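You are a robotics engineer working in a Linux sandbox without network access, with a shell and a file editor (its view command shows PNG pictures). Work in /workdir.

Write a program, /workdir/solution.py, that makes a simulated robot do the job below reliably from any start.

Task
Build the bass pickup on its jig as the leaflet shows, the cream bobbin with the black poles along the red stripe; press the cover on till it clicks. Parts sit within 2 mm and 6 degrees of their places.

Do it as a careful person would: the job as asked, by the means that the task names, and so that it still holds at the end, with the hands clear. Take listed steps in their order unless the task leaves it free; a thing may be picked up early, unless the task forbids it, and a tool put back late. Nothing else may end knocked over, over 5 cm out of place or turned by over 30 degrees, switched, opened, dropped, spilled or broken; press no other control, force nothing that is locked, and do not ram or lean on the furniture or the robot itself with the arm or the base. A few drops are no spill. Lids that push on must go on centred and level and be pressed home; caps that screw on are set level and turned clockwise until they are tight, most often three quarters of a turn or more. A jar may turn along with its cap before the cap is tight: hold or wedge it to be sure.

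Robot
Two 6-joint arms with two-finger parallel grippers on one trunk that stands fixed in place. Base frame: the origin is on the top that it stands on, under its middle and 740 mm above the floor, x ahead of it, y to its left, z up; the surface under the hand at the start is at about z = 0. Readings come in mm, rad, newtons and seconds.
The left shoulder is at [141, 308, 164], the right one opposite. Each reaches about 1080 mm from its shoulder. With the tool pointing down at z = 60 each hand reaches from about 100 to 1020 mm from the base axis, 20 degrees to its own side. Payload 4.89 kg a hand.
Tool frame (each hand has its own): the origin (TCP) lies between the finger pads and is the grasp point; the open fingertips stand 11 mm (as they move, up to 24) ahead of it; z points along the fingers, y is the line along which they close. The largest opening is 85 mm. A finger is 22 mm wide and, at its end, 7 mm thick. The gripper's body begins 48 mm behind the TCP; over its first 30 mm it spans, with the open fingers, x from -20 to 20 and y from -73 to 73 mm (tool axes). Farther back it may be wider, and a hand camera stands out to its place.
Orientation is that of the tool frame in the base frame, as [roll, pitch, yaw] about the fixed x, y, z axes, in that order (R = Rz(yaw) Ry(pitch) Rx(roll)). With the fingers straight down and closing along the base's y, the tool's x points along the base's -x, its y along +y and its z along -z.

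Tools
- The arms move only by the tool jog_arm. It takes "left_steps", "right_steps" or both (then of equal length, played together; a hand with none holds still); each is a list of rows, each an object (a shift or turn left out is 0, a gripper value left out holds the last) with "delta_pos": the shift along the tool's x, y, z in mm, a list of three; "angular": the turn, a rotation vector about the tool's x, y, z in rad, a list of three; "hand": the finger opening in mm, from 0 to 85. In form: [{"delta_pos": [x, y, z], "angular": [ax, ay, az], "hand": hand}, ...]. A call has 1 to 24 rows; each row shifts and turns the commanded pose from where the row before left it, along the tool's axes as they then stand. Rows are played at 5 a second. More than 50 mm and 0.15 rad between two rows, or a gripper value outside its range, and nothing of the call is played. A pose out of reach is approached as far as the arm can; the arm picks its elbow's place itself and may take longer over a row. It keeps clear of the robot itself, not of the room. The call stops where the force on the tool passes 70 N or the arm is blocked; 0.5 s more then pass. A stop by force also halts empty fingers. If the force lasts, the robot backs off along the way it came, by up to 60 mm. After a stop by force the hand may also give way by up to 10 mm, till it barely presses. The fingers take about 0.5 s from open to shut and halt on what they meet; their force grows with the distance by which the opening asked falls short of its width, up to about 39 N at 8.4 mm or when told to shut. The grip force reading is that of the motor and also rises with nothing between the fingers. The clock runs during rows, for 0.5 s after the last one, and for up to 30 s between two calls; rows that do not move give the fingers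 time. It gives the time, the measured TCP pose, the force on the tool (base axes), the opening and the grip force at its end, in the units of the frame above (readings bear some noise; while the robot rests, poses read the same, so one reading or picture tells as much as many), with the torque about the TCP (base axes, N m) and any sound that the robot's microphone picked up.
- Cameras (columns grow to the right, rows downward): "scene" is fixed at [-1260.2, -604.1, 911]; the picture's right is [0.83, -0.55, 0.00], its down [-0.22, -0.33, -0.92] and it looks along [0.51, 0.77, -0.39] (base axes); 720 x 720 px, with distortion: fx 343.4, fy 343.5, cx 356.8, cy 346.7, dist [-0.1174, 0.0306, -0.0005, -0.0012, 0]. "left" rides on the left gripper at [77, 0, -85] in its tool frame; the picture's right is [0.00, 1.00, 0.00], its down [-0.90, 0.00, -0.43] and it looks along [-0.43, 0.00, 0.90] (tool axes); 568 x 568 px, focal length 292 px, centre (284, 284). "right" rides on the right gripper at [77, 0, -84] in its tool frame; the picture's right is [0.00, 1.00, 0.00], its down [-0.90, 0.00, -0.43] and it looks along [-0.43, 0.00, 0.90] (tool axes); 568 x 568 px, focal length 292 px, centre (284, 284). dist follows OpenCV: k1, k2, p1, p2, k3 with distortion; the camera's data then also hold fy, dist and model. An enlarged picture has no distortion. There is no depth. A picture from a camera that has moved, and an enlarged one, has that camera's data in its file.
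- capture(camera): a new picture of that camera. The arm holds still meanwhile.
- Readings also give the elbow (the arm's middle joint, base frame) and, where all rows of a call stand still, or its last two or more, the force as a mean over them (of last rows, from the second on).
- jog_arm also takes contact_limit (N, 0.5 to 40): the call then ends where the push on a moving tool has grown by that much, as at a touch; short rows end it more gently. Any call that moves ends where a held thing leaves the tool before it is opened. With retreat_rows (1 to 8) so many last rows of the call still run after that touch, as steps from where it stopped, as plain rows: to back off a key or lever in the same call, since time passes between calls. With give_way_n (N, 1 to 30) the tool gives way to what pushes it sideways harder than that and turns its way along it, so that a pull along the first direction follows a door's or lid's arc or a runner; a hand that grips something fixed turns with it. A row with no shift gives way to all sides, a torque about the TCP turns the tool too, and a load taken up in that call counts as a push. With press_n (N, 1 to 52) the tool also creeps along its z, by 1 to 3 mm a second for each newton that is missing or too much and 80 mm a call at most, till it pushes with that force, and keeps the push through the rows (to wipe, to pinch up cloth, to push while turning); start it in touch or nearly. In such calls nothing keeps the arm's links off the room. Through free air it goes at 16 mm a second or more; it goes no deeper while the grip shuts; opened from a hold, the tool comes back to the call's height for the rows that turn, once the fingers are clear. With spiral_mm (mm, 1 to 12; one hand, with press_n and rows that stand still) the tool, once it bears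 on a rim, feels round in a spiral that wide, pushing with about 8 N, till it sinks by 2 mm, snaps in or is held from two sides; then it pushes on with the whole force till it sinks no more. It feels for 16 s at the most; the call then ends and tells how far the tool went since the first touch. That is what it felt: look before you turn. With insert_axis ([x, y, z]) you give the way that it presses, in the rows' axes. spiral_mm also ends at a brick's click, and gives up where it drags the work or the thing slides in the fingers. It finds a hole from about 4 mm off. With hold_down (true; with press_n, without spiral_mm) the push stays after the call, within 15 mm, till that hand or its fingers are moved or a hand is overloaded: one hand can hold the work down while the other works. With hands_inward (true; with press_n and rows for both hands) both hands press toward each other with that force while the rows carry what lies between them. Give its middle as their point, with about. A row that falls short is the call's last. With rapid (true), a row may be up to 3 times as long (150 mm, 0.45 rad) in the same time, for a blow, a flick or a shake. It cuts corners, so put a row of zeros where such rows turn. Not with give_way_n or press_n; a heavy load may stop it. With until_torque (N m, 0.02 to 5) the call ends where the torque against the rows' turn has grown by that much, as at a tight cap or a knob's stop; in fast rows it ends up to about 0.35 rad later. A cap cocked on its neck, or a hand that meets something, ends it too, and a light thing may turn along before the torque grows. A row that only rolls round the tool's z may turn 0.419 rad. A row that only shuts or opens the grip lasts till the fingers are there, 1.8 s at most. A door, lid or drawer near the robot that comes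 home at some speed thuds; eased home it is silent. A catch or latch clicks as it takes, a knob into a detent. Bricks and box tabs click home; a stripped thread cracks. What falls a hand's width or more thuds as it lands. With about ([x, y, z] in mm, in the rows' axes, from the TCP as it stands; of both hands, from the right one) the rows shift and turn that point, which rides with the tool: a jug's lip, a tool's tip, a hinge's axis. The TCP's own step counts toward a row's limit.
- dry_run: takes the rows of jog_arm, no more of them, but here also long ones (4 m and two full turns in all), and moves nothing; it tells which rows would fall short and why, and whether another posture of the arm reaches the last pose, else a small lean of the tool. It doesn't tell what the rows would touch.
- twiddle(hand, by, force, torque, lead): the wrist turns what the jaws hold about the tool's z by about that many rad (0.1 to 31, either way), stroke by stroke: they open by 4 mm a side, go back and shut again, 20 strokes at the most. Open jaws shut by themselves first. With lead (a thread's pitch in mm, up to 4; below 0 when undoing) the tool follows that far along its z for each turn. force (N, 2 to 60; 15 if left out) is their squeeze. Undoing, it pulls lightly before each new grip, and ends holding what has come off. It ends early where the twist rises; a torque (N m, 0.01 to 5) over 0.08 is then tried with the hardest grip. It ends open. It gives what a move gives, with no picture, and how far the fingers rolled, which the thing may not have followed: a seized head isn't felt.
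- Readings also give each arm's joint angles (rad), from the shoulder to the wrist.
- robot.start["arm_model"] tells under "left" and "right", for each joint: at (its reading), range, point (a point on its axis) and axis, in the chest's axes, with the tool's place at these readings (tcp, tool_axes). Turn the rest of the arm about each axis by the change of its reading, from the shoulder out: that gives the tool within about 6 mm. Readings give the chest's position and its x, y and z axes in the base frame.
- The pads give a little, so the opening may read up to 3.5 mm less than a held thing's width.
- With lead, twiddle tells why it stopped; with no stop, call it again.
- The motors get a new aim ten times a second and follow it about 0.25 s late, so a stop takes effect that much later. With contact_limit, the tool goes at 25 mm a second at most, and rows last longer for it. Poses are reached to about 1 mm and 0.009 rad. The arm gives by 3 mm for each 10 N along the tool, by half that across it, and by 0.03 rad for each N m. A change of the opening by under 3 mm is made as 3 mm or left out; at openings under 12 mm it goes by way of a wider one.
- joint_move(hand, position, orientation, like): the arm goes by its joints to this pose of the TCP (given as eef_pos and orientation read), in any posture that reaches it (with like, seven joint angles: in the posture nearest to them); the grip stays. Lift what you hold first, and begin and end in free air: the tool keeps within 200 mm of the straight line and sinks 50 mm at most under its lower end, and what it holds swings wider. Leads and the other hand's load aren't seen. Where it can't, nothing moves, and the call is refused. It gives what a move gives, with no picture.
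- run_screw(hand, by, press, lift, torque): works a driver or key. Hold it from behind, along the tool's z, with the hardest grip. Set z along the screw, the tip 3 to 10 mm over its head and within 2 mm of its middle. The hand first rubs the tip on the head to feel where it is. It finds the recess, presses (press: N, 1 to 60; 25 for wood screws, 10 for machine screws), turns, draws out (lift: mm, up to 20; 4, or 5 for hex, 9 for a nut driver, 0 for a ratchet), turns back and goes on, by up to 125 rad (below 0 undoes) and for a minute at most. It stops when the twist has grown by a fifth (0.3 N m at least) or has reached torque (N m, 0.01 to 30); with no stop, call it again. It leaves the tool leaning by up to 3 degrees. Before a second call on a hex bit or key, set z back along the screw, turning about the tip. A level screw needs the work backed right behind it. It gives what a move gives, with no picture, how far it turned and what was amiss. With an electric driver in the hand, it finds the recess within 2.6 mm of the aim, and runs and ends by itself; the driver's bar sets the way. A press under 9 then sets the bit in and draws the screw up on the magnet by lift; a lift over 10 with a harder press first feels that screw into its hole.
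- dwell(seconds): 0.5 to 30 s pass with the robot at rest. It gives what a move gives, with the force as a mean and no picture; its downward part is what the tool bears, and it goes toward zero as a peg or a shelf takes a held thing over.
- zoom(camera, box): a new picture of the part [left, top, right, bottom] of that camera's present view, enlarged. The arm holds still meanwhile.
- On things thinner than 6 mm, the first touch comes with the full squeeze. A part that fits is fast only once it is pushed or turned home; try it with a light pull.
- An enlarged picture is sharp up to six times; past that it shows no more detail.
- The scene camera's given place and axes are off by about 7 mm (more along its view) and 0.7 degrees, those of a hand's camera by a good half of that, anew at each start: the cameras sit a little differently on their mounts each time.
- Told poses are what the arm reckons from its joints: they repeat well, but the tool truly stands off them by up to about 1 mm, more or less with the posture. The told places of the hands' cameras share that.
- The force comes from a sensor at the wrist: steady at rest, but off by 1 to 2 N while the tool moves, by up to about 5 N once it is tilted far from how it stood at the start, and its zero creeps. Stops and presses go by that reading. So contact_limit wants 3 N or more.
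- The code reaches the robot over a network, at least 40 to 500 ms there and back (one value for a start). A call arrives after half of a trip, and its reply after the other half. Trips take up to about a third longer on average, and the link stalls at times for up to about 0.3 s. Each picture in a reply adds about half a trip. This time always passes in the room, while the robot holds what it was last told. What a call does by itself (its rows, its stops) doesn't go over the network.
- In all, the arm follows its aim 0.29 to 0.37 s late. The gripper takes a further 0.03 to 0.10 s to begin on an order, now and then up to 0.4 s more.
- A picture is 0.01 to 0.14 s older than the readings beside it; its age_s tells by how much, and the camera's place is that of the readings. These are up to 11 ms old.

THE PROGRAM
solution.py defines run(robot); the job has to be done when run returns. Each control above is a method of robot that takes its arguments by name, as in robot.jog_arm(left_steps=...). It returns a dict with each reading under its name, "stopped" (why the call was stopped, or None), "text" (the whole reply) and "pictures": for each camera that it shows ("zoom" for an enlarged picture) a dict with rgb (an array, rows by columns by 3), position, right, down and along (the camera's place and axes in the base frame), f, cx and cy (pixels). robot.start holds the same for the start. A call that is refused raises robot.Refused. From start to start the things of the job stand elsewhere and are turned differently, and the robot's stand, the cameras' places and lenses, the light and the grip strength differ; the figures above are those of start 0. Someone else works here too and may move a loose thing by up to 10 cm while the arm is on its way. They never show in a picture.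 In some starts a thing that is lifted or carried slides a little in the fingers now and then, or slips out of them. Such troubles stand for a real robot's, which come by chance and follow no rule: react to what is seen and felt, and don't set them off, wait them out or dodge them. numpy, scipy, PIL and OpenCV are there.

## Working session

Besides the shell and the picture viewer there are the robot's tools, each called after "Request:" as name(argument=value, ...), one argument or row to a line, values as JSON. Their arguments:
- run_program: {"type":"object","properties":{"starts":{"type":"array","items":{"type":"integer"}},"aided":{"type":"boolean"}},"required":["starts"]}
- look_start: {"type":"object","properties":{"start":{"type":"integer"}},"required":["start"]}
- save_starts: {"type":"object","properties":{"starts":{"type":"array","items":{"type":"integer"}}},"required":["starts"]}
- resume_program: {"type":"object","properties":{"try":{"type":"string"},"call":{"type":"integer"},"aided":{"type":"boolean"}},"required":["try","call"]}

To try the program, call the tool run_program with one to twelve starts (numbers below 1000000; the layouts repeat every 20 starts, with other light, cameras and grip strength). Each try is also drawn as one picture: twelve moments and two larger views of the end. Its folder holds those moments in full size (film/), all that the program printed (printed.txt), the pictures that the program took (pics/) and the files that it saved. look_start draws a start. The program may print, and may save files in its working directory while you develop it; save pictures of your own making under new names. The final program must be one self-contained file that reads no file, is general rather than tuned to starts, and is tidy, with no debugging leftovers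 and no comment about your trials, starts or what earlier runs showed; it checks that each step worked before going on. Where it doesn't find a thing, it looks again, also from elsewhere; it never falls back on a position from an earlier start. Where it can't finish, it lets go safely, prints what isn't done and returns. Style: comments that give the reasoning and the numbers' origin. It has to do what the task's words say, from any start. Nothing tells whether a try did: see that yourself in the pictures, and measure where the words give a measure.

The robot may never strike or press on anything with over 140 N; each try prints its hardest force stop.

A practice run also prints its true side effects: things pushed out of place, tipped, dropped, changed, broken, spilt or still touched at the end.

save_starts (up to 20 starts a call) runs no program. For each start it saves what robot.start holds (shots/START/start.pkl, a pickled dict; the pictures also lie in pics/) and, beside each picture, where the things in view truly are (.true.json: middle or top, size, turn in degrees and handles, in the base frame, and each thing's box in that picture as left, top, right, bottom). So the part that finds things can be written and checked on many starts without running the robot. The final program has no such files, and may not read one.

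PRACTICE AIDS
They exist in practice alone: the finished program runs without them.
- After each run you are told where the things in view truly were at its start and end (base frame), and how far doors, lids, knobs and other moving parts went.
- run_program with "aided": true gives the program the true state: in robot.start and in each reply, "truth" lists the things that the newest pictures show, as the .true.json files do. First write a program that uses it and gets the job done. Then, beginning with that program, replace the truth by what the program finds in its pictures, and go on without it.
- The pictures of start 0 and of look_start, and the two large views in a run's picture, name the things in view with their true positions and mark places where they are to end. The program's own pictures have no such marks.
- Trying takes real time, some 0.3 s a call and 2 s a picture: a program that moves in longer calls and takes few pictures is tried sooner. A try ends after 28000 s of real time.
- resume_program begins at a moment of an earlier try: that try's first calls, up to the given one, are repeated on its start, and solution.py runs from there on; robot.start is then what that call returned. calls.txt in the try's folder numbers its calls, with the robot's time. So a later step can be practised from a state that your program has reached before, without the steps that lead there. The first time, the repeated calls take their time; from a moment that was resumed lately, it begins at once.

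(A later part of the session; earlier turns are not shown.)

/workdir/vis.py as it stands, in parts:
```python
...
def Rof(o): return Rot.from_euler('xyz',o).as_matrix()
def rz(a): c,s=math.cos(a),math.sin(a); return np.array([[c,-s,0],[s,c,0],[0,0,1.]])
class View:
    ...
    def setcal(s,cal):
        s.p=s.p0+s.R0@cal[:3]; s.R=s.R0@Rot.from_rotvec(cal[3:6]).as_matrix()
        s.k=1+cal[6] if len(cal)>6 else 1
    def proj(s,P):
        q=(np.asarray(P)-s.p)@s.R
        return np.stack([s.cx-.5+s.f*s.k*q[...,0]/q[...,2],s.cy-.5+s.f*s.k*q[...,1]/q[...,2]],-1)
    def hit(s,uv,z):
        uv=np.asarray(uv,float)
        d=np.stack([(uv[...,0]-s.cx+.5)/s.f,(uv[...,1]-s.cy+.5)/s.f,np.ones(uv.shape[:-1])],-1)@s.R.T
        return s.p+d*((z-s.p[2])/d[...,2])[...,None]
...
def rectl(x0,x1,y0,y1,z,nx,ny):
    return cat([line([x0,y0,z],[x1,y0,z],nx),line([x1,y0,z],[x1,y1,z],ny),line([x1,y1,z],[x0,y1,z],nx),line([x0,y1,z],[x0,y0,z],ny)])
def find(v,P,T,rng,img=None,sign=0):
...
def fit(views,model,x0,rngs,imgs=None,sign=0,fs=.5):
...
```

Request:
run_program(
  starts=[0,1,2,3,5,6,7,8,9,10],
  aided=true,
)

```text
start 0: the program ran to its end; ended at 112 s after 117 calls; force stops 0; side effects: none; picture: runs/005_start0/film.png
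truly, at the start (base frame, mm): brass baseplate middle [310.0, 225.0, 22.0], turned -90.0 degrees; cream wound bobbin middle [290.0, 70.0, 16.0], turned -93.0 degrees; black pole piece middle [246.0, 329.0, 9.0], turned -68.0 degrees; black pole piece middle [290.0, 317.0, 9.0], turned 93.0 degrees; black wound bobbin middle [340.0, 70.0, 16.0], turned -87.0 degrees; silver pole piece middle [286.0, -228.0, 9.0], turned -149.0 degrees; silver pole piece middle [326.0, -207.0, 9.0], turned -51.0 degrees; pickup cover middle [317.0, -132.0, 14.0], turned -21.0 degrees; leaflet middle [493.0, 65.0, 133.0], turned -91.0 degrees; blue parts board middle [235.0, 70.0, 9.0], turned -90.0 degrees; pickup jig middle [205.0, 70.0, 23.0], turned -90.0 degrees; drum key middle [729.0, 399.0, 66.0], turned -70.0 degrees; drum tension gauge middle [760.0, 260.0, 112.0], turned -90.0 degrees
truly, at the end (base frame, mm): brass baseplate middle [310.0, 225.0, 22.0], turned -90.0 degrees; cream wound bobbin middle [290.0, 70.0, 16.0], turned -93.0 degrees; black pole piece middle [41.0, 100.0, 9.0], turned -1.0 degrees; black pole piece middle [246.0, 329.0, 9.0], turned -68.0 degrees; black pole piece middle [94.0, 90.0, 18.0], turned 8.0 degrees; black pole piece middle [290.0, 317.0, 9.0], turned 93.0 degrees; black wound bobbin middle [340.0, 70.0, 16.0], turned -87.0 degrees; silver pole piece middle [286.0, -228.0, 9.0], turned -149.0 degrees; silver pole piece middle [97.0, 142.0, 18.0], turned 107.0 degrees; silver pole piece middle [326.0, -207.0, 9.0], turned -51.0 degrees; pickup cover middle [317.0, -132.0, 14.0], turned -21.0 degrees; drum key middle [729.0, 399.0, 66.0], turned -70.0 degrees

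start 1: the program ran to its end; ended at 99 s after 110 calls; force stops 0; side effects: none; picture: runs/005_start1/film.png
truly, at the start (base frame, mm): brass baseplate middle [360.0, 175.0, 22.0], turned -90.0 degrees; cream wound bobbin middle [340.0, 20.0, 16.0], turned -93.0 degrees; black pole piece middle [260.0, 318.0, 9.0], turned 10.0 degrees; black pole piece middle [289.0, 222.0, 18.0], turned 175.0 degrees; black wound bobbin middle [417.0, -18.0, 16.0], turned 69.0 degrees; silver pole piece middle [301.0, 127.0, 18.0], turned 28.0 degrees; silver pole piece middle [251.0, -242.0, 9.0], turned -46.0 degrees; pickup cover middle [344.0, -125.0, 14.0], turned -74.0 degrees; leaflet middle [563.0, 9.0, 133.0], turned -91.0 degrees; pickup jig middle [255.0, 20.0, 23.0], turned -90.0 degrees; blue parts board middle [285.0, 20.0, 9.0], turned -90.0 degrees; glockenspiel middle [840.0, 650.0, 80.0], turned -90.0 degrees; leaflet middle [494.0, 1005.0, 133.0], turned -90.0 degrees; drum key middle [779.0, 349.0, 66.0], turned -70.0 degrees
truly, at the end (base frame, mm): brass baseplate middle [360.0, 175.0, 22.0], turned -90.0 degrees; cream wound bobbin middle [340.0, 20.0, 16.0], turned -93.0 degrees; black pole piece middle [16.0, 167.0, 9.0], turned -67.0 degrees; black wound bobbin middle [417.0, -18.0, 16.0], turned 69.0 degrees; silver pole piece middle [101.0, 118.0, 9.0], turned -69.0 degrees; silver pole piece middle [251.0, -242.0, 9.0], turned -46.0 degrees; pickup cover middle [344.0, -125.0, 14.0], turned -74.0 degrees

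start 2: the program ran to its end; ended at 147 s after 110 calls; force stops 0; side effects: none; picture: runs/005_start2/film.png
truly, at the start (base frame, mm): brass baseplate middle [360.0, 175.0, 22.0], turned -90.0 degrees; cream wound bobbin middle [340.0, 20.0, 16.0], turned -93.0 degrees; black wound bobbin middle [390.0, 20.0, 16.0], turned -87.0 degrees; pickup cover middle [347.0, -174.0, 14.0], turned -18.0 degrees; leaflet middle [550.0, 24.0, 133.0], turned -90.0 degrees; board wiper middle [800.0, -50.0, 75.0], turned -10.0 degrees; drum key middle [779.0, 349.0, 66.0], turned -70.0 degrees; glockenspiel middle [840.0, 650.0, 80.0], turned -90.0 degrees; drum tension gauge middle [810.0, 210.0, 112.0], turned -90.0 degrees; blue parts board middle [285.0, 20.0, 9.0], turned -90.0 degrees; pickup jig middle [255.0, 20.0, 23.0], turned -90.0 degrees
truly, at the end (base frame, mm): brass baseplate middle [360.0, 175.0, 22.0], turned -90.0 degrees; cream wound bobbin middle [340.0, 20.0, 16.0], turned -93.0 degrees; black pole piece middle [171.0, -25.0, 18.0], turned -126.0 degrees; black wound bobbin middle [390.0, 20.0, 16.0], turned -87.0 degrees; silver pole piece middle [132.0, 27.0, 9.0], turned 34.0 degrees; silver pole piece middle [229.0, -247.0, 9.0], turned 89.0 degrees; pickup cover middle [347.0, -174.0, 14.0], turned -18.0 degrees

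start 3: the program ran to its end; ended at 116 s after 117 calls; force stops 0; side effects: none; picture: runs/005_start3/film.png
truly, at the start (base frame, mm): brass baseplate middle [310.0, 225.0, 22.0], turned -90.0 degrees; cream wound bobbin middle [346.0, -27.0, 16.0], turned 21.0 degrees; black wound bobbin middle [373.0, 89.0, 16.0], turned -92.0 degrees; pickup cover middle [287.0, -139.0, 14.0], turned 174.0 degrees; leaflet middle [508.0, 79.0, 133.0], turned -89.0 degrees; drum key middle [729.0, 399.0, 66.0], turned -70.0 degrees; board wiper middle [750.0, 0.0, 75.0], turned -10.0 degrees; drum tension gauge middle [760.0, 260.0, 112.0], turned -90.0 degrees; glockenspiel middle [790.0, 700.0, 80.0], turned -90.0 degrees
truly, at the end (base frame, mm): brass baseplate middle [310.0, 225.0, 22.0], turned -90.0 degrees; cream wound bobbin middle [346.0, -27.0, 16.0], turned 21.0 degrees; black pole piece middle [75.0, 148.0, 5.0], turned 88.0 degrees; black wound bobbin middle [373.0, 89.0, 16.0], turned -92.0 degrees; silver pole piece middle [115.0, 113.0, 18.0], turned 36.0 degrees; pickup cover middle [287.0, -139.0, 14.0], turned 174.0 degrees; drum key middle [729.0, 399.0, 66.0], turned -70.0 degrees

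start 5: the program ran to its end; ended at 129 s after 117 calls; force stops 0; side effects: none; picture: runs/005_start5/film.png
truly, at the start (base frame, mm): brass baseplate middle [410.0, 225.0, 22.0], turned -90.0 degrees; cream wound bobbin middle [398.0, 85.0, 16.0], turned 92.0 degrees; black wound bobbin middle [460.0, 31.0, 16.0], turned 112.0 degrees; pickup cover middle [444.0, -90.0, 14.0], turned -176.0 degrees; leaflet middle [614.0, -28.0, 133.0], turned -91.0 degrees; board wiper middle [850.0, 0.0, 75.0], turned -10.0 degrees; blue parts board middle [335.0, 70.0, 9.0], turned -90.0 degrees; pickup jig middle [305.0, 70.0, 23.0], turned -90.0 degrees; drum key middle [829.0, 399.0, 66.0], turned -70.0 degrees
truly, at the end (base frame, mm): brass baseplate middle [410.0, 225.0, 22.0], turned -90.0 degrees; cream wound bobbin middle [398.0, 85.0, 16.0], turned 92.0 degrees; black pole piece middle [278.0, 337.0, 9.0], turned 172.0 degrees; black wound bobbin middle [460.0, 31.0, 16.0], turned 112.0 degrees; silver pole piece middle [278.0, -147.0, 18.0], turned 58.0 degrees; silver pole piece middle [334.0, -158.0, 18.0], turned -18.0 degrees; pickup cover middle [444.0, -90.0, 14.0], turned -176.0 degrees

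start 6: the program ran to its end; ended at 130 s after 117 calls; force stops 0; side effects: none; picture: runs/005_start6/film.png
truly, at the start (base frame, mm): brass baseplate middle [410.0, 125.0, 22.0], turned -90.0 degrees; cream wound bobbin middle [390.0, -30.0, 16.0], turned -93.0 degrees; black pole piece middle [338.0, 80.0, 18.0], turned 40.0 degrees; black wound bobbin middle [467.0, -79.0, 16.0], turned 71.0 degrees; silver pole piece middle [443.0, -295.0, 9.0], turned -53.0 degrees; pickup cover middle [441.0, -177.0, 14.0], turned 24.0 degrees; leaflet middle [610.0, -36.0, 133.0], turned -89.0 degrees; drum tension gauge middle [860.0, 160.0, 112.0], turned -90.0 degrees; drum key middle [829.0, 299.0, 66.0], turned -70.0 degrees; board wiper middle [850.0, -100.0, 75.0], turned -10.0 degrees; blue parts board middle [335.0, -30.0, 9.0], turned -90.0 degrees; pickup jig middle [305.0, -30.0, 23.0], turned -90.0 degrees
truly, at the end (base frame, mm): brass baseplate middle [410.0, 125.0, 22.0], turned -90.0 degrees; cream wound bobbin middle [390.0, -30.0, 16.0], turned -93.0 degrees; black pole piece middle [354.0, -187.0, 18.0], turned 19.0 degrees; black pole piece middle [205.0, 116.0, 18.0], turned 74.0 degrees; black pole piece middle [338.0, 80.0, 18.0], turned 40.0 degrees; black wound bobbin middle [467.0, -79.0, 16.0], turned 71.0 degrees; silver pole piece middle [210.0, 44.0, 18.0], turned -122.0 degrees; silver pole piece middle [321.0, -300.0, 9.0], turned -48.0 degrees; silver pole piece middle [227.0, 71.0, 18.0], turned 42.0 degrees; silver pole piece middle [443.0, -295.0, 9.0], turned -53.0 degrees; pickup cover middle [441.0, -177.0, 14.0], turned 24.0 degrees

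start 7: the program ran to its end; ended at 106 s after 117 calls; force stops 0; side effects: none; picture: runs/005_start7/film.png
truly, at the start (base frame, mm): brass baseplate middle [410.0, 175.0, 22.0], turned -90.0 degrees; cream wound bobbin middle [458.0, -10.0, 16.0], turned 58.0 degrees; black pole piece middle [375.0, 298.0, 9.0], turned -162.0 degrees; black wound bobbin middle [440.0, -108.0, 16.0], turned -87.0 degrees; silver pole piece middle [369.0, 90.0, 18.0], turned -52.0 degrees; pickup cover middle [374.0, -154.0, 14.0], turned -112.0 degrees; leaflet middle [603.0, 48.0, 133.0], turned -90.0 degrees; board wiper middle [850.0, -50.0, 75.0], turned -10.0 degrees; drum key middle [829.0, 349.0, 66.0], turned -70.0 degrees; drum tension gauge middle [860.0, 210.0, 112.0], turned -90.0 degrees; blue parts board middle [335.0, 20.0, 9.0], turned -90.0 degrees; pickup jig middle [305.0, 20.0, 23.0], turned -90.0 degrees
truly, at the end (base frame, mm): brass baseplate middle [410.0, 175.0, 22.0], turned -90.0 degrees; cream wound bobbin middle [458.0, -10.0, 16.0], turned 58.0 degrees; black pole piece middle [375.0, 298.0, 9.0], turned -162.0 degrees; black wound bobbin middle [440.0, -108.0, 16.0], turned -87.0 degrees; silver pole piece middle [250.0, -278.0, 9.0], turned -126.0 degrees; silver pole piece middle [369.0, 90.0, 18.0], turned -52.0 degrees; silver pole piece middle [211.0, -188.0, 18.0], turned -28.0 degrees; pickup cover middle [374.0, -154.0, 14.0], turned -112.0 degrees

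start 8: the program ran to its end; ended at 114 s after 117 calls; force stops 0; side effects: none; picture: runs/005_start8/film.png
truly, at the start (base frame, mm): brass baseplate middle [410.0, 225.0, 22.0], turned -90.0 degrees; cream wound bobbin middle [390.0, 70.0, 16.0], turned -93.0 degrees; black pole piece middle [329.0, 256.0, 18.0], turned 176.0 degrees; black pole piece middle [366.0, 141.0, 18.0], turned 117.0 degrees; black wound bobbin middle [440.0, 70.0, 16.0], turned -87.0 degrees; silver pole piece middle [335.0, 214.0, 18.0], turned 75.0 degrees; pickup cover middle [447.0, -102.0, 14.0], turned 78.0 degrees; leaflet middle [601.0, 12.0, 133.0], turned -89.0 degrees; board wiper middle [850.0, 0.0, 75.0], turned -10.0 degrees; drum key middle [829.0, 399.0, 66.0], turned -70.0 degrees; blue parts board middle [335.0, 70.0, 9.0], turned -90.0 degrees; pickup jig middle [305.0, 70.0, 23.0], turned -90.0 degrees
truly, at the end (base frame, mm): brass baseplate middle [410.0, 225.0, 22.0], turned -90.0 degrees; cream wound bobbin middle [390.0, 70.0, 16.0], turned -93.0 degrees; black pole piece middle [329.0, 256.0, 18.0], turned 176.0 degrees; black pole piece middle [366.0, 141.0, 18.0], turned 117.0 degrees; black wound bobbin middle [440.0, 70.0, 16.0], turned -87.0 degrees; silver pole piece middle [296.0, 167.0, 18.0], turned -126.0 degrees; silver pole piece middle [335.0, 214.0, 18.0], turned 75.0 degrees; pickup cover middle [447.0, -102.0, 14.0], turned 78.0 degrees

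start 9: the program ran to its end; ended at 110 s after 110 calls; force stops 0; side effects: none; picture: runs/005_start9/film.png
truly, at the start (base frame, mm): brass baseplate middle [410.0, 225.0, 22.0], turned -90.0 degrees; cream wound bobbin middle [390.0, 70.0, 16.0], turned -93.0 degrees; black pole piece middle [365.0, 197.0, 18.0], turned 160.0 degrees; black pole piece middle [407.0, 326.0, 9.0], turned 19.0 degrees; black wound bobbin middle [446.0, 22.0, 16.0], turned -100.0 degrees; silver pole piece middle [330.0, 269.0, 18.0], turned 174.0 degrees; silver pole piece middle [323.0, -24.0, 18.0], turned -177.0 degrees; pickup cover middle [440.0, -138.0, 14.0], turned 8.0 degrees; leaflet middle [609.0, 61.0, 133.0], turned -91.0 degrees; blue parts board middle [335.0, 70.0, 9.0], turned -90.0 degrees; pickup jig middle [305.0, 70.0, 23.0], turned -90.0 degrees; drum key middle [829.0, 399.0, 66.0], turned -70.0 degrees
truly, at the end (base frame, mm): brass baseplate middle [410.0, 225.0, 22.0], turned -90.0 degrees; cream wound bobbin middle [390.0, 70.0, 16.0], turned -93.0 degrees; black pole piece middle [365.0, 197.0, 18.0], turned 160.0 degrees; black pole piece middle [407.0, 326.0, 9.0], turned 19.0 degrees; black wound bobbin middle [446.0, 22.0, 16.0], turned -100.0 degrees; silver pole piece middle [330.0, 269.0, 18.0], turned 174.0 degrees; silver pole piece middle [210.0, 218.0, 18.0], turned 131.0 degrees; pickup cover middle [440.0, -138.0, 14.0], turned 8.0 degrees

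start 10: the program ran to its end; ended at 126 s after 117 calls; force stops 0; side effects: none; picture: runs/005_start10/film.png
truly, at the start (base frame, mm): brass baseplate middle [360.0, 225.0, 22.0], turned -90.0 degrees; cream wound bobbin middle [340.0, 70.0, 16.0], turned -93.0 degrees; black pole piece middle [300.0, 273.0, 18.0], turned 51.0 degrees; black pole piece middle [187.0, 292.0, 18.0], turned 81.0 degrees; black pole piece middle [285.0, -37.0, 18.0], turned -61.0 degrees; black wound bobbin middle [390.0, 70.0, 16.0], turned -87.0 degrees; silver pole piece middle [191.0, -194.0, 9.0], turned -160.0 degrees; silver pole piece middle [315.0, -27.0, 18.0], turned -107.0 degrees; silver pole piece middle [229.0, -29.0, 18.0], turned -65.0 degrees; pickup cover middle [329.0, -115.0, 14.0], turned -136.0 degrees; leaflet middle [564.0, 97.0, 133.0], turned -88.0 degrees; pickup jig middle [255.0, 70.0, 23.0], turned -90.0 degrees; blue parts board middle [285.0, 70.0, 9.0], turned -90.0 degrees; drum key middle [779.0, 399.0, 66.0], turned -70.0 degrees
truly, at the end (base frame, mm): brass baseplate middle [360.0, 225.0, 22.0], turned -90.0 degrees; cream wound bobbin middle [340.0, 70.0, 16.0], turned -93.0 degrees; black pole piece middle [88.0, 108.0, 9.0], turned 174.0 degrees; black pole piece middle [300.0, 273.0, 18.0], turned 51.0 degrees; black wound bobbin middle [390.0, 70.0, 16.0], turned -87.0 degrees; silver pole piece middle [191.0, -194.0, 9.0], turned -160.0 degrees; silver pole piece middle [128.0, 138.0, 5.0], turned -89.0 degrees; pickup cover middle [329.0, -115.0, 14.0], turned -136.0 degrees
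```

Request:
run_program(
  starts=[11,12,13,14,15,16,17,18,19],
  aided=true,
)

```text
start 11: the program ran to its end; ended at 122 s after 117 calls; force stops 0; side effects: none; picture: runs/006_start11/film.png
truly, at the start (base frame, mm): brass baseplate middle [310.0, 175.0, 22.0], turned -90.0 degrees; cream wound bobbin middle [371.0, 126.0, 16.0], turned -98.0 degrees; black pole piece middle [349.0, 294.0, 9.0], turned -50.0 degrees; black wound bobbin middle [340.0, 20.0, 16.0], turned -87.0 degrees; silver pole piece middle [323.0, -209.0, 18.0], turned 6.0 degrees; silver pole piece middle [284.0, -231.0, 9.0], turned 60.0 degrees; pickup cover middle [334.0, -114.0, 14.0], turned -170.0 degrees; leaflet middle [505.0, 20.0, 133.0], turned -90.0 degrees; drum key middle [729.0, 349.0, 66.0], turned -70.0 degrees; drum tension gauge middle [760.0, 210.0, 112.0], turned -90.0 degrees; blue parts board middle [235.0, 20.0, 9.0], turned -90.0 degrees; pickup jig middle [205.0, 20.0, 23.0], turned -90.0 degrees
truly, at the end (base frame, mm): brass baseplate middle [310.0, 175.0, 22.0], turned -90.0 degrees; cream wound bobbin middle [371.0, 126.0, 16.0], turned -98.0 degrees; black pole piece middle [43.0, 203.0, 9.0], turned 30.0 degrees; black pole piece middle [349.0, 294.0, 9.0], turned -50.0 degrees; black wound bobbin middle [340.0, 20.0, 16.0], turned -87.0 degrees; silver pole piece middle [323.0, -209.0, 18.0], turned 6.0 degrees; silver pole piece middle [284.0, -231.0, 9.0], turned 60.0 degrees; pickup cover middle [334.0, -114.0, 14.0], turned -170.0 degrees; drum key middle [729.0, 349.0, 66.0], turned -70.0 degrees

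start 12: the program ran to its end; ended at 155 s after 117 calls; force stops 0; side effects: none; picture: runs/006_start12/film.png
truly, at the start (base frame, mm): brass baseplate middle [360.0, 125.0, 22.0], turned -90.0 degrees; cream wound bobbin middle [340.0, -30.0, 16.0], turned -93.0 degrees; black pole piece middle [404.0, 212.0, 5.0], turned 179.0 degrees; black wound bobbin middle [405.0, -78.0, 16.0], turned 101.0 degrees; silver pole piece middle [373.0, -324.0, 9.0], turned -132.0 degrees; pickup cover middle [394.0, -246.0, 12.0], turned -170.0 degrees; leaflet middle [555.0, -30.0, 133.0], turned -90.0 degrees; drum tension gauge middle [810.0, 160.0, 112.0], turned -90.0 degrees; drum key middle [779.0, 299.0, 66.0], turned -70.0 degrees; board wiper middle [800.0, -100.0, 75.0], turned -10.0 degrees; blue parts board middle [285.0, -30.0, 9.0], turned -90.0 degrees; pickup jig middle [255.0, -30.0, 23.0], turned -90.0 degrees
truly, at the end (base frame, mm): brass baseplate middle [360.0, 125.0, 22.0], turned -90.0 degrees; cream wound bobbin middle [340.0, -30.0, 16.0], turned -93.0 degrees; black pole piece middle [404.0, 212.0, 5.0], turned 179.0 degrees; black wound bobbin middle [405.0, -78.0, 16.0], turned 101.0 degrees; silver pole piece middle [155.0, 122.0, 18.0], turned 51.0 degrees; silver pole piece middle [285.0, -182.0, 18.0], turned -32.0 degrees; silver pole piece middle [373.0, -324.0, 9.0], turned -132.0 degrees; pickup cover middle [394.0, -246.0, 12.0], turned -170.0 degrees

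start 13: the program ran to its end; ended at 117 s after 110 calls; force stops 0; side effects: none; picture: runs/006_start13/film.png
truly, at the start (base frame, mm): brass baseplate middle [310.0, 125.0, 22.0], turned -90.0 degrees; cream wound bobbin middle [317.0, -85.0, 16.0], turned -53.0 degrees; black wound bobbin middle [373.0, -246.0, 16.0], turned -78.0 degrees; pickup cover middle [310.0, -185.0, 14.0], turned -94.0 degrees; board wiper middle [750.0, -100.0, 75.0], turned -10.0 degrees; leaflet middle [513.0, -35.0, 133.0], turned -91.0 degrees; drum tension gauge middle [760.0, 160.0, 112.0], turned -90.0 degrees; drum key middle [729.0, 299.0, 66.0], turned -70.0 degrees
truly, at the end (base frame, mm): brass baseplate middle [310.0, 125.0, 22.0], turned -90.0 degrees; cream wound bobbin middle [317.0, -85.0, 16.0], turned -53.0 degrees; black pole piece middle [82.0, 56.0, 9.0], turned -17.0 degrees; black pole piece middle [132.0, 36.0, 18.0], turned 162.0 degrees; black wound bobbin middle [373.0, -246.0, 16.0], turned -78.0 degrees; silver pole piece middle [282.0, -288.0, 9.0], turned -117.0 degrees; silver pole piece middle [106.0, 9.0, 18.0], turned -13.0 degrees; pickup cover middle [310.0, -185.0, 14.0], turned -94.0 degrees

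start 14: the program ran to its end; ended at 123 s after 117 calls; force stops 0; side effects: none; picture: runs/006_start14/film.png
truly, at the start (base frame, mm): brass baseplate middle [410.0, 125.0, 22.0], turned -90.0 degrees; cream wound bobbin middle [477.0, 48.0, 16.0], turned 89.0 degrees; black pole piece middle [178.0, 46.0, 5.0], turned 91.0 degrees; black pole piece middle [310.0, 64.0, 18.0], turned -147.0 degrees; black pole piece middle [204.0, 81.0, 18.0], turned 49.0 degrees; black pole piece middle [454.0, 251.0, 9.0], turned 106.0 degrees; black wound bobbin middle [431.0, -29.0, 16.0], turned -87.0 degrees; silver pole piece middle [232.0, 51.0, 18.0], turned -128.0 degrees; silver pole piece middle [361.0, -175.0, 18.0], turned -23.0 degrees; silver pole piece middle [452.0, -324.0, 9.0], turned -52.0 degrees; pickup cover middle [434.0, -189.0, 14.0], turned 145.0 degrees; leaflet middle [608.0, -55.0, 133.0], turned -89.0 degrees; drum key middle [829.0, 299.0, 66.0], turned -70.0 degrees; drum tension gauge middle [860.0, 160.0, 112.0], turned -90.0 degrees; board wiper middle [850.0, -100.0, 75.0], turned -10.0 degrees
truly, at the end (base frame, mm): brass baseplate middle [410.0, 125.0, 22.0], turned -90.0 degrees; cream wound bobbin middle [477.0, 48.0, 16.0], turned 89.0 degrees; black pole piece middle [178.0, 46.0, 5.0], turned 91.0 degrees; black pole piece middle [310.0, 64.0, 18.0], turned -147.0 degrees; black pole piece middle [204.0, 81.0, 18.0], turned 49.0 degrees; black pole piece middle [454.0, 251.0, 9.0], turned 106.0 degrees; black wound bobbin middle [431.0, -29.0, 16.0], turned -87.0 degrees; silver pole piece middle [232.0, 51.0, 18.0], turned -128.0 degrees; silver pole piece middle [361.0, -175.0, 18.0], turned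 -23.0 degrees; silver pole piece middle [181.0, -110.0, 9.0], turned 3.0 degrees; silver pole piece middle [452.0, -324.0, 9.0], turned -52.0 degrees; pickup cover middle [434.0, -189.0, 14.0], turned 145.0 degrees

start 15: the program ran to its end; ended at 128 s after 117 calls; force stops 0; side effects: none; picture: runs/006_start15/film.png
truly, at the start (base frame, mm): brass baseplate middle [410.0, 225.0, 22.0], turned -90.0 degrees; cream wound bobbin middle [401.0, 19.0, 16.0], turned 175.0 degrees; black pole piece middle [268.0, -137.0, 18.0], turned 151.0 degrees; black pole piece middle [280.0, 273.0, 18.0], turned 39.0 degrees; black pole piece middle [297.0, 321.0, 9.0], turned 13.0 degrees; black wound bobbin middle [473.0, 36.0, 16.0], turned -87.0 degrees; silver pole piece middle [132.0, 57.0, 9.0], turned 54.0 degrees; silver pole piece middle [348.0, -214.0, 9.0], turned 5.0 degrees; silver pole piece middle [229.0, -24.0, 14.0], turned 11.0 degrees; silver pole piece middle [352.0, -181.0, 9.0], turned 98.0 degrees; pickup cover middle [444.0, -71.0, 14.0], turned -139.0 degrees; leaflet middle [608.0, 61.0, 133.0], turned -91.0 degrees; blue parts board middle [335.0, 70.0, 9.0], turned -90.0 degrees; pickup jig middle [305.0, 70.0, 23.0], turned -90.0 degrees; drum key middle [829.0, 399.0, 66.0], turned -70.0 degrees
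truly, at the end (base frame, mm): brass baseplate middle [410.0, 225.0, 22.0], turned -90.0 degrees; cream wound bobbin middle [401.0, 19.0, 16.0], turned 175.0 degrees; black pole piece middle [268.0, -137.0, 18.0], turned 151.0 degrees; black pole piece middle [280.0, 273.0, 18.0], turned 39.0 degrees; black pole piece middle [228.0, 342.0, 9.0], turned -157.0 degrees; black pole piece middle [297.0, 321.0, 9.0], turned 13.0 degrees; black wound bobbin middle [473.0, 36.0, 16.0], turned -87.0 degrees; silver pole piece middle [132.0, 57.0, 9.0], turned 54.0 degrees; silver pole piece middle [348.0, -214.0, 9.0], turned 5.0 degrees; silver pole piece middle [229.0, -24.0, 14.0], turned 11.0 degrees; silver pole piece middle [352.0, -181.0, 9.0], turned 98.0 degrees; pickup cover middle [444.0, -71.0, 14.0], turned -139.0 degrees

start 16: the program ran to its end; ended at 156 s after 117 calls; force stops 0; side effects: none; picture: runs/006_start16/film.png
truly, at the start (base frame, mm): brass baseplate middle [360.0, 175.0, 22.0], turned -90.0 degrees; cream wound bobbin middle [340.0, 20.0, 16.0], turned -93.0 degrees; black wound bobbin middle [388.0, -74.0, 16.0], turned 133.0 degrees; silver pole piece middle [320.0, -162.0, 18.0], turned -117.0 degrees; pickup cover middle [371.0, -176.0, 14.0], turned -89.0 degrees; drum key middle [779.0, 349.0, 66.0], turned -70.0 degrees; drum tension gauge middle [810.0, 210.0, 112.0], turned -90.0 degrees; glockenspiel middle [840.0, 650.0, 80.0], turned -90.0 degrees; leaflet middle [561.0, 33.0, 133.0], turned -89.0 degrees; board wiper middle [800.0, -50.0, 75.0], turned -10.0 degrees
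truly, at the end (base frame, mm): brass baseplate middle [360.0, 175.0, 22.0], turned -90.0 degrees; cream wound bobbin middle [340.0, 20.0, 16.0], turned -93.0 degrees; black wound bobbin middle [388.0, -74.0, 16.0], turned 133.0 degrees; silver pole piece middle [101.0, 83.0, 9.0], turned 24.0 degrees; silver pole piece middle [293.0, -275.0, 9.0], turned -99.0 degrees; silver pole piece middle [320.0, -162.0, 18.0], turned -117.0 degrees; pickup cover middle [371.0, -176.0, 14.0], turned -89.0 degrees

start 17: the program ran to its end; ended at 148 s after 117 calls; force stops 0; side effects: none; picture: runs/006_start17/film.png
truly, at the start (base frame, mm): brass baseplate middle [360.0, 175.0, 22.0], turned -90.0 degrees; cream wound bobbin middle [340.0, 20.0, 16.0], turned -93.0 degrees; black pole piece middle [283.0, 119.0, 18.0], turned 109.0 degrees; black wound bobbin middle [406.0, 31.0, 16.0], turned 48.0 degrees; pickup cover middle [370.0, -95.0, 14.0], turned -120.0 degrees; leaflet middle [563.0, 20.0, 133.0], turned -92.0 degrees; blue parts board middle [285.0, 20.0, 9.0], turned -90.0 degrees; drum key middle [779.0, 349.0, 66.0], turned -70.0 degrees; pickup jig middle [255.0, 20.0, 23.0], turned -90.0 degrees; drum tension gauge middle [810.0, 210.0, 112.0], turned -90.0 degrees
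truly, at the end (base frame, mm): brass baseplate middle [360.0, 175.0, 22.0], turned -90.0 degrees; cream wound bobbin middle [340.0, 20.0, 16.0], turned -93.0 degrees; black pole piece middle [99.0, 30.0, 9.0], turned 61.0 degrees; black pole piece middle [134.0, 195.0, 9.0], turned -28.0 degrees; black pole piece middle [283.0, 119.0, 18.0], turned 109.0 degrees; black wound bobbin middle [406.0, 31.0, 16.0], turned 48.0 degrees; silver pole piece middle [61.0, 116.0, 9.0], turned -170.0 degrees; silver pole piece middle [293.0, -256.0, 9.0], turned 54.0 degrees; silver pole piece middle [303.0, -222.0, 5.0], turned 176.0 degrees; pickup cover middle [370.0, -95.0, 14.0], turned -120.0 degrees

start 18: the program ran to its end; ended at 126 s after 117 calls; force stops 0; side effects: none; picture: runs/006_start18/film.png
truly, at the start (base frame, mm): brass baseplate middle [360.0, 175.0, 22.0], turned -90.0 degrees; cream wound bobbin middle [340.0, 20.0, 16.0], turned -93.0 degrees; black pole piece middle [406.0, 282.0, 9.0], turned 29.0 degrees; black wound bobbin middle [428.0, 36.0, 16.0], turned -93.0 degrees; pickup cover middle [404.0, -134.0, 14.0], turned -113.0 degrees; leaflet middle [555.0, 20.0, 133.0], turned -90.0 degrees; drum tension gauge middle [810.0, 210.0, 112.0], turned -90.0 degrees; drum key middle [779.0, 349.0, 66.0], turned -70.0 degrees; blue parts board middle [285.0, 20.0, 9.0], turned -90.0 degrees; pickup jig middle [255.0, 20.0, 23.0], turned -90.0 degrees; board wiper middle [800.0, -50.0, 75.0], turned -10.0 degrees
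truly, at the end (base frame, mm): brass baseplate middle [360.0, 175.0, 22.0], turned -90.0 degrees; cream wound bobbin middle [340.0, 20.0, 16.0], turned -93.0 degrees; black pole piece middle [269.0, -186.0, 18.0], turned -45.0 degrees; black pole piece middle [406.0, 282.0, 9.0], turned 29.0 degrees; black wound bobbin middle [428.0, 36.0, 16.0], turned -93.0 degrees; silver pole piece middle [307.0, -165.0, 18.0], turned -76.0 degrees; pickup cover middle [404.0, -134.0, 14.0], turned -113.0 degrees

start 19: the program ran to its end; ended at 123 s after 117 calls; force stops 0; side effects: none; picture: runs/006_start19/film.png
truly, at the start (base frame, mm): brass baseplate middle [410.0, 175.0, 22.0], turned -90.0 degrees; cream wound bobbin middle [394.0, 58.0, 16.0], turned 76.0 degrees; black pole piece middle [356.0, 161.0, 18.0], turned -36.0 degrees; black pole piece middle [416.0, 283.0, 9.0], turned -70.0 degrees; black wound bobbin middle [443.0, -42.0, 16.0], turned 48.0 degrees; silver pole piece middle [358.0, -70.0, 18.0], turned 85.0 degrees; pickup cover middle [374.0, -187.0, 14.0], turned 104.0 degrees; leaflet middle [603.0, 11.0, 133.0], turned -89.0 degrees; blue parts board middle [335.0, 20.0, 9.0], turned -90.0 degrees; pickup jig middle [305.0, 20.0, 23.0], turned -90.0 degrees; drum key middle [829.0, 349.0, 66.0], turned -70.0 degrees
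truly, at the end (base frame, mm): brass baseplate middle [410.0, 175.0, 22.0], turned -90.0 degrees; cream wound bobbin middle [394.0, 58.0, 16.0], turned 76.0 degrees; black pole piece middle [356.0, 161.0, 18.0], turned -36.0 degrees; black pole piece middle [416.0, 283.0, 9.0], turned -70.0 degrees; black wound bobbin middle [443.0, -42.0, 16.0], turned 48.0 degrees; silver pole piece middle [234.0, 38.0, 18.0], turned -5.0 degrees; pickup cover middle [374.0, -187.0, 14.0], turned 104.0 degrees
```

```bash
cd /workdir; ls runs; df -h . | tail -1
```

```text
002_start14
003_start14
004_start4
005_start0
005_start1
005_start10
005_start2
005_start3
005_start5
005_start6
005_start7
005_start8
005_start9
006_start11
006_start12
006_start13
006_start14
006_start15
006_start16
006_start17
006_start18
006_start19
/dev/vda        252G  2.3G   79G   3% /
```

```bash
cd /workdir; cat > data.py <<'E'
import pickle,glob
def load(s):
    d=[f for f in glob.glob(f'runs/00[456]_start{s}/log.pkl')][0]
    return pickle.load(open(d,'rb'))
E
cat > t5.py <<'E'
from data import *
import numpy as np
for s in range(20):
    L=load(s); T=L[-1]['things']
    J=[t for t in T if t['name']=='pickup jig'][0]['centre']
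    dry={(d['t']['name'],tuple(d['t']['centre'])):d for d in L if d['tag']=='dry'}
    o=[]
    for t in T:
        if 'pole' in t['name']:
            d=dry.get((t['name'],tuple(t['centre'])))
            f=''.join('.' if 'every' in x else 'X' for x in d['out']) if d else '?'
            o.append(f"{t['name'][0]}({t['centre'][0]:.0f},{t['centre'][1]:.0f},{t['centre'][2]:.0f}){'L%d'%t['yaw'] if t['tilt'] else ''}{'' if f=='...' else f}")
    print(s,J[:2],len(o),' '.join(o),[ (k[0],v['out']) for k,v in dry.items() if 'pole' not in k[0] and any('every' not in x for x in v['out'])] or '')
E
python3 t5.py | tee poles.txt
```

```text
0 [205.0, 70.0] 8 b(246,329,9)XXX b(94,90,18) b(290,317,9) s(154,-189,9) s(286,-228,9) s(97,142,18) s(326,-207,9) b(41,100,9) 
1 [255.0, 20.0] 7 b(171,4,18) b(260,318,9)XXX b(289,222,18) s(85,-156,9) s(301,127,18) s(101,118,9) s(251,-242,9) 
2 [255.0, 20.0] 7 b(171,-25,18) b(306,141,18) b(82,185,9)XXX b(238,-73,18) s(271,-80,18) s(132,27,9) s(229,-247,9)XXX 
3 [205.0, 70.0] 8 b(132,318,9)XXX b(220,-39,18) b(75,148,5)L88 b(232,312,5)L180XXX s(101,16,18)XXX s(231,-89,14)L-90 s(115,113,18) s(180,-31,18) 
4 [205.0, -30.0] 8 b(148,225,9)? b(281,227,9)? b(111,39,18)? b(214,217,9)? s(93,-4,18)? s(223,-207,18)? s(95,-203,18)? s(260,-141,18)? 
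5 [305.0, 70.0] 8 b(201,89,18) b(341,208,18) b(216,19,18) b(278,337,9)XXX s(261,-18,18) s(278,-147,18) s(117,70,9) s(334,-158,18) 
6 [305.0, -30.0] 8 b(185,242,9)XXX b(354,-187,18) b(205,116,18) b(338,80,18) s(210,44,18) s(321,-300,9) s(227,71,18) s(443,-295,9) 
7 [305.0, 20.0] 8 b(192,289,9)XXX b(277,217,18) b(228,155,18) b(375,298,9) s(250,-278,9)XXX s(369,90,18) s(211,-188,18) s(323,-82,18) 
8 [305.0, 70.0] 8 b(207,367,9)XXX b(329,256,18) b(105,113,9) b(366,141,18) s(212,4,18) s(296,167,18) s(139,-20,9) s(335,214,18) 
9 [305.0, 70.0] 7 b(365,197,18) b(234,-4,18) b(407,326,9) s(205,90,18) s(330,269,18) s(210,218,18) s(323,-24,18) 
10 [255.0, 70.0] 8 b(88,108,9) b(300,273,18) b(187,292,18)XXX b(285,-37,18) s(191,-194,9) s(315,-27,18) s(128,138,5)L-89 s(229,-29,18) 
11 [205.0, 20.0] 8 b(349,294,9) b(81,12,9)XXX b(221,156,18) s(113,-34,18) s(323,-209,18) s(124,-191,18) s(284,-231,9) b(43,203,9)XXX 
12 [255.0, -30.0] 8 b(75,-40,9).XX b(404,212,5)L179 b(156,-110,18) b(301,148,18) s(155,122,18) s(285,-182,18) s(186,-323,9)XXX s(373,-324,9) 
13 [205.0, -30.0] 7 b(82,56,9) b(239,79,18) b(132,36,18) b(209,199,18) s(282,-288,9) s(106,9,18).XX s(262,-130,18) 
14 [305.0, -30.0] 8 b(178,46,5)L91 b(310,64,18) b(204,81,18) b(454,251,9) s(232,51,18) s(361,-175,18) s(181,-110,9) s(452,-324,9) 
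15 [305.0, 70.0] 8 b(268,-137,18) b(280,273,18) b(228,342,9)XXX b(297,321,9) s(132,57,9) s(348,-214,9) s(229,-24,14)L11 s(352,-181,9) 
16 [255.0, 20.0] 8 b(141,-126,18) b(316,181,18) b(211,277,9)XXX b(308,143,18) s(101,83,9) s(293,-275,9) s(163,-160,18) s(320,-162,18) 
17 [255.0, 20.0] 8 b(99,30,9).XX b(244,241,18) b(134,195,9)XXX b(283,119,18) s(293,-256,9) s(154,-86,18) s(303,-222,5)L176 s(61,116,9) 
18 [255.0, 20.0] 8 b(67,-75,9) b(269,-186,18) b(167,5,18) b(406,282,9) s(153,-160,18) s(316,-128,18) s(103,-142,9) s(307,-165,18) 
19 [305.0, 20.0] 8 b(224,203,18) b(356,161,18) b(227,289,9)XXX b(416,283,9) s(234,38,18) s(321,-99,18) s(182,-57,9) s(358,-70,18) 
```

```bash
cd /workdir
cat > t6.py <<'E'
from data import *
from vis import *
np.set_printoptions(precision=2,suppress=True,linewidth=170)
def model(x,v):
    P,T=rectl(-3.5,3.5,-60,60,0,6,24)
    return P@rz(x[2]).T+[x[0],x[1],29.4],T@rz(x[2]).T
CAL={}
for s in range(20):
  L=load(s)
  J=np.array([t for t in L[-1]['things'] if t['name']=='pickup jig'][0]['centre'])
  for h in('right','left'):
    V=[View(p) for p in L if p['tag']=='cal' and p['hand']==h]
    A=np.concatenate([np.hstack([Rof(v.meta['ori']),np.eye(3)[:,:2]]) for v in V]); bb=np.concatenate([v.p0-v.meta['eef'] for v in V])
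    m=np.linalg.lstsq(A,bb,rcond=None)[0]
    I=[v.img[...,0]-v.img[...,1] for v in V]; M=[]
    for v,i in zip(V,I):
        k=((v.img[...,0]>1.8*v.img[...,1])&(v.img[...,0]>1.8*v.img[...,2])&(v.img[...,2]>.65*v.img[...,1])&(i>30)).astype(np.uint8)
        n,lab,st,ce=cv2.connectedComponentsWithStats(k); k=1+st[1:,4].argmax()
        ys,xs=np.nonzero(lab==k); P=v.hit(np.stack([xs,ys],1),29.4); c=(P.min(0)+P.max(0))/2
        def m2(x,v):
            P,T=rectl(-x[3]/2,x[3]/2,-x[4]/2,x[4]/2,0,6,24); return P@rz(x[2]).T+[x[0],x[1],29.4],T@rz(x[2]).T
        x,r=fit([v],m2,[c[0],c[1],0,7,np.ptp(P[:,1])],[6,3,2],[i]); M.append(find(v,*m2(x,v),2,i))
    def res(z):
        out=[]
        for v,(q,n,ok) in zip(V,M):
            v.setcal(z[3:9]); out.append(((v.proj(model(z[:3],v)[0])-q)*n).sum(1)[ok])
        return np.concatenate(out)
    r=least_squares(res,[J[0]-34,J[1],0]+[0]*6,x_scale='jac',loss='cauchy',f_scale=1)
    CAL[s,h]=r.x[3:]
    print(s,h[0],'f %.0f'%(V[0].f*400/568),m,'ang %.2f'%np.degrees(np.arccos((Rof(V[0].meta['ori']).T@V[0].R0)[2,2])),'| jig',r.x[:2]-J[:2]+[34,0],'%.1f'%(r.x[2]*1e3),r.x[3:6],r.x[6:]*1e3,'%.2f'%r.fun.std())
pickle.dump(CAL,open('cal.pkl','wb'))
E
python3 t6.py
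```

```text
0 r f 292 [ 76.88   0.14 -84.84  -0.43  -0.7 ] ang 25.54 | jig [-0.11 -2.12] 133.3 [-11.02   1.22  -6.05] [  -0.69   51.43 -121.41] 0.20
0 l f 292 [ 76.79  -0.16 -85.09  -0.76  -0.44] ang 25.55 | jig [ 1.14 -6.82] 497.0 [-28.37  10.86   5.88] [  -2.26  216.51 -440.89] 0.24
1 r f 292 [ 76.87   0.08 -84.9   -0.56  -0.58] ang 25.50 | jig [-0.69 -0.08] -26.1 [-0.17 -0.05 -2.18] [-4.51 -5.67 23.29] 0.24
1 l f 292 [ 76.96   0.03 -84.98  -0.84  -0.39] ang 25.52 | jig [-1.51 -0.78] 41.7 [-6.34 -0.64 -6.82] [  4.44  23.   -34.22] 0.19
2 r f 292 [ 76.63   0.04 -85.07   0.32   0.87] ang 25.49 | jig [ 0.17 -0.19] 3.4 [-0.95  4.08 -0.64] [1.38 5.56 8.94] 0.18
2 l f 292 [ 76.78  -0.03 -85.14   0.48   1.09] ang 25.44 | jig [0.36 1.42] -13.4 [ 0.05 -5.24 -4.48] [-5.03 -0.73 14.87] 0.21
3 r f 292 [ 76.73  -0.06 -85.02  -0.97  -0.87] ang 25.48 | jig [3.03 8.98] -693.7 [40.92 13.28  1.66] [  -6.28 -302.98  633.78] 0.18
3 l f 292 [ 76.79   0.1  -85.21  -1.14  -0.89] ang 25.52 | jig [ 0.24 -4.86] 267.5 [-20.31  -0.04   1.76] [   4.62  116.33 -241.36] 0.20
4 r f 292 [ 76.77   0.07 -84.88   0.43   0.46] ang 25.42 | jig [ 0.82 -0.46] 86.0 [-5.34  2.44 -1.44] [  4.8   39.71 -81.2 ] 0.19
4 l f 292 [ 76.84   0.04 -84.96   0.62   0.43] ang 25.45 | jig [1.39 3.09] -223.9 [13.94  4.01 -0.77] [   1.51 -104.19  195.62] 0.19
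5 r f 292 [ 76.77   0.11 -84.87   0.03  -0.94] ang 25.57 | jig [ 1.97 -6.63] 425.8 [-25.42   2.91   1.58] [   1.65  178.37 -392.04] 0.24
5 l f 292 [ 76.59   0.21 -85.03  -0.12  -1.13] ang 25.53 | jig [ 0.56 -4.59] 261.4 [-20.18   5.17  -2.08] [  -1.81  111.18 -239.52] 0.33
6 r f 292 [ 76.78  -0.15 -84.85  -0.76   0.09] ang 25.49 | jig [-1.03 -2.95] 181.3 [-12.33  -2.62   0.59] [   0.39   74.6  -160.67] 0.18
6 l f 292 [ 76.77  -0.07 -84.9   -0.93   0.1 ] ang 25.49 | jig [-0.59 -2.5 ] 209.2 [-7.54  0.34  6.88] [   1.51   91.57 -182.15] 0.18
7 r f 292 [ 76.89   0.   -85.     0.93   1.1 ] ang 25.49 | jig [ 0.66 -1.49] 160.0 [-13.02   0.41   1.89] [  -6.77   71.66 -147.13] 0.17
7 l f 292 [ 76.91  -0.07 -85.29   1.09   0.95] ang 25.43 | jig [0.78 0.27] 15.7 [-1.6  -2.31  1.27] [  3.84   9.93 -12.04] 0.20
8 r f 292 [ 76.65  -0.03 -84.87  -1.     0.25] ang 25.48 | jig [ 0.21 -0.53] 2.8 [ 0.69 -0.4  -1.04] [2.41 4.05 9.33] 3.29
8 l f 292 [ 76.89   0.2  -85.09  -0.89   0.3 ] ang 25.49 | jig [-1.19  2.2 ] -113.9 [7.49 2.66 2.34] [ -0.42 -44.37 100.64] 0.22
9 r f 292 [ 76.95   0.15 -84.83  -0.9   -0.23] ang 25.42 | jig [ 0.24 -6.64] 489.5 [-29.07   8.61   2.74] [   5.15  212.59 -438.16] 0.21
9 l f 292 [ 76.83  -0.09 -85.04  -1.29   0.11] ang 25.46 | jig [1.52 8.78] -689.8 [30.7   7.02  7.74] [  -8.59 -282.82  622.35] 0.16
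10 r f 292 [ 76.8    0.1  -85.08  -0.57   0.76] ang 25.42 | jig [-0.39  4.85] -293.2 [16.95  0.96 -6.01] [   8.47 -131.96  261.41] 0.16
10 l f 292 [ 76.88  -0.09 -85.11  -0.62   1.27] ang 25.39 | jig [-0.75 -0.92] 136.2 [-8.69  0.19  0.49] [  -5.02   52.71 -125.97] 0.19
11 r f 292 [ 76.8   -0.15 -85.08  -0.02  -0.89] ang 25.41 | jig [ 0.15 -4.05] 237.1 [-12.71   2.12   4.32] [   5.    103.13 -219.79] 0.23
11 l f 292 [ 78.37   0.18 -84.4    0.2   -1.14] ang 25.42 | jig [-0.53 -0.81] 0.9 [2.03 0.66 2.15] [-4.08 11.94 18.36] 9.14
12 r f 292 [ 76.84  -0.07 -84.86  -0.64   0.46] ang 25.52 | jig [1.64 7.97] -586.1 [33.29  9.62  2.1 ] [   0.37 -251.17  533.11] 0.21
12 l f 292 [ 76.86   0.05 -85.09  -0.54   0.66] ang 25.51 | jig [ 0.6  -4.28] 361.3 [-20.51   3.6    3.52] [  -5.52  150.88 -322.45] 0.21
13 r f 292 [ 75.34   0.03 -81.62   0.7   -0.86] ang 25.41 | jig [0.86 1.71] -201.3 [ 14.47  -0.91 -12.34] [ -2.19 -88.58 185.15] 0.19
13 l f 292 [ 76.95   0.11 -85.33   0.99  -1.02] ang 25.37 | jig [ 2.98 -8.78] 582.9 [-34.68   9.97  -1.45] [  -7.23  247.05 -521.68] 0.19
14 r f 292 [ 76.89   0.05 -84.9   -0.36  -1.04] ang 25.54 | jig [0.31 0.65] -133.9 [ 9.56 -0.88  7.2 ] [ -7.2  -56.37 123.19] 0.20
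14 l f 292 [ 76.95  -0.08 -85.08  -0.4   -1.11] ang 25.60 | jig [1.33 3.88] -412.4 [28.07  7.01  3.27] [  -4.41 -177.05  365.88] 0.24
15 r f 292 [ 76.93   0.17 -84.77   0.82  -0.44] ang 25.52 | jig [ 6.66 12.02] -969.1 [51.02 23.35 10.12] [  -5.85 -416.35  876.12] 0.22
15 l f 292 [ 76.86   0.03 -84.83   0.78  -0.43] ang 25.51 | jig [ 11.55 -13.26] 1300.2 [-61.83  44.53  15.61] [   -1.08   556.8  -1180.13] 0.21
16 r f 292 [ 76.86  -0.04 -85.01   0.3    1.05] ang 25.58 | jig [0.39 2.12] -97.5 [3.69 3.35 0.4 ] [  2.33 -47.6   84.47] 0.24
16 l f 292 [ 76.98  -0.13 -85.16   0.6    1.29] ang 25.58 | jig [0.48 1.1 ] 3.5 [-0.22  2.69 15.78] [-0.34 -7.05 -2.9 ] 0.23
17 r f 292 [ 76.93   0.2  -85.01   1.02  -0.33] ang 25.54 | jig [1.1  1.55] -147.5 [ 6.51 -1.92  7.98] [  8.03 -58.09 138.12] 0.23
17 l f 292 [ 76.96   0.04 -85.1    1.14  -0.43] ang 25.51 | jig [1.31 1.63] -148.9 [ 8.3  -1.56  2.35] [ -6.7 -65.6 129.2] 0.20
18 r f 292 [ 76.83   0.04 -85.04   0.08   1.04] ang 25.46 | jig [0.3  0.07] 2.0 [-0.38 -0.55 -0.9 ] [ 3.3  -2.24 -1.37] 3.25
18 l f 292 [ 76.82  -0.01 -85.06   0.2    1.28] ang 25.42 | jig [ 0.99 -1.81] -0.9 [ 1.83 -1.55 -5.41] [ 9.45 10.96 22.68] 6.83
19 r f 292 [ 76.79   0.08 -84.97   0.79  -0.16] ang 25.50 | jig [ 1.04 -1.23] 97.6 [-5.05  2.42 -4.65] [  4.67  46.75 -85.87] 0.14
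19 l f 292 [ 76.89   0.18 -84.86   0.97  -0.25] ang 25.50 | jig [ 0.3  -1.11] 3.0 [ 3.01 -1.84 -1.21] [10.86 17.65 28.91] 6.84
```

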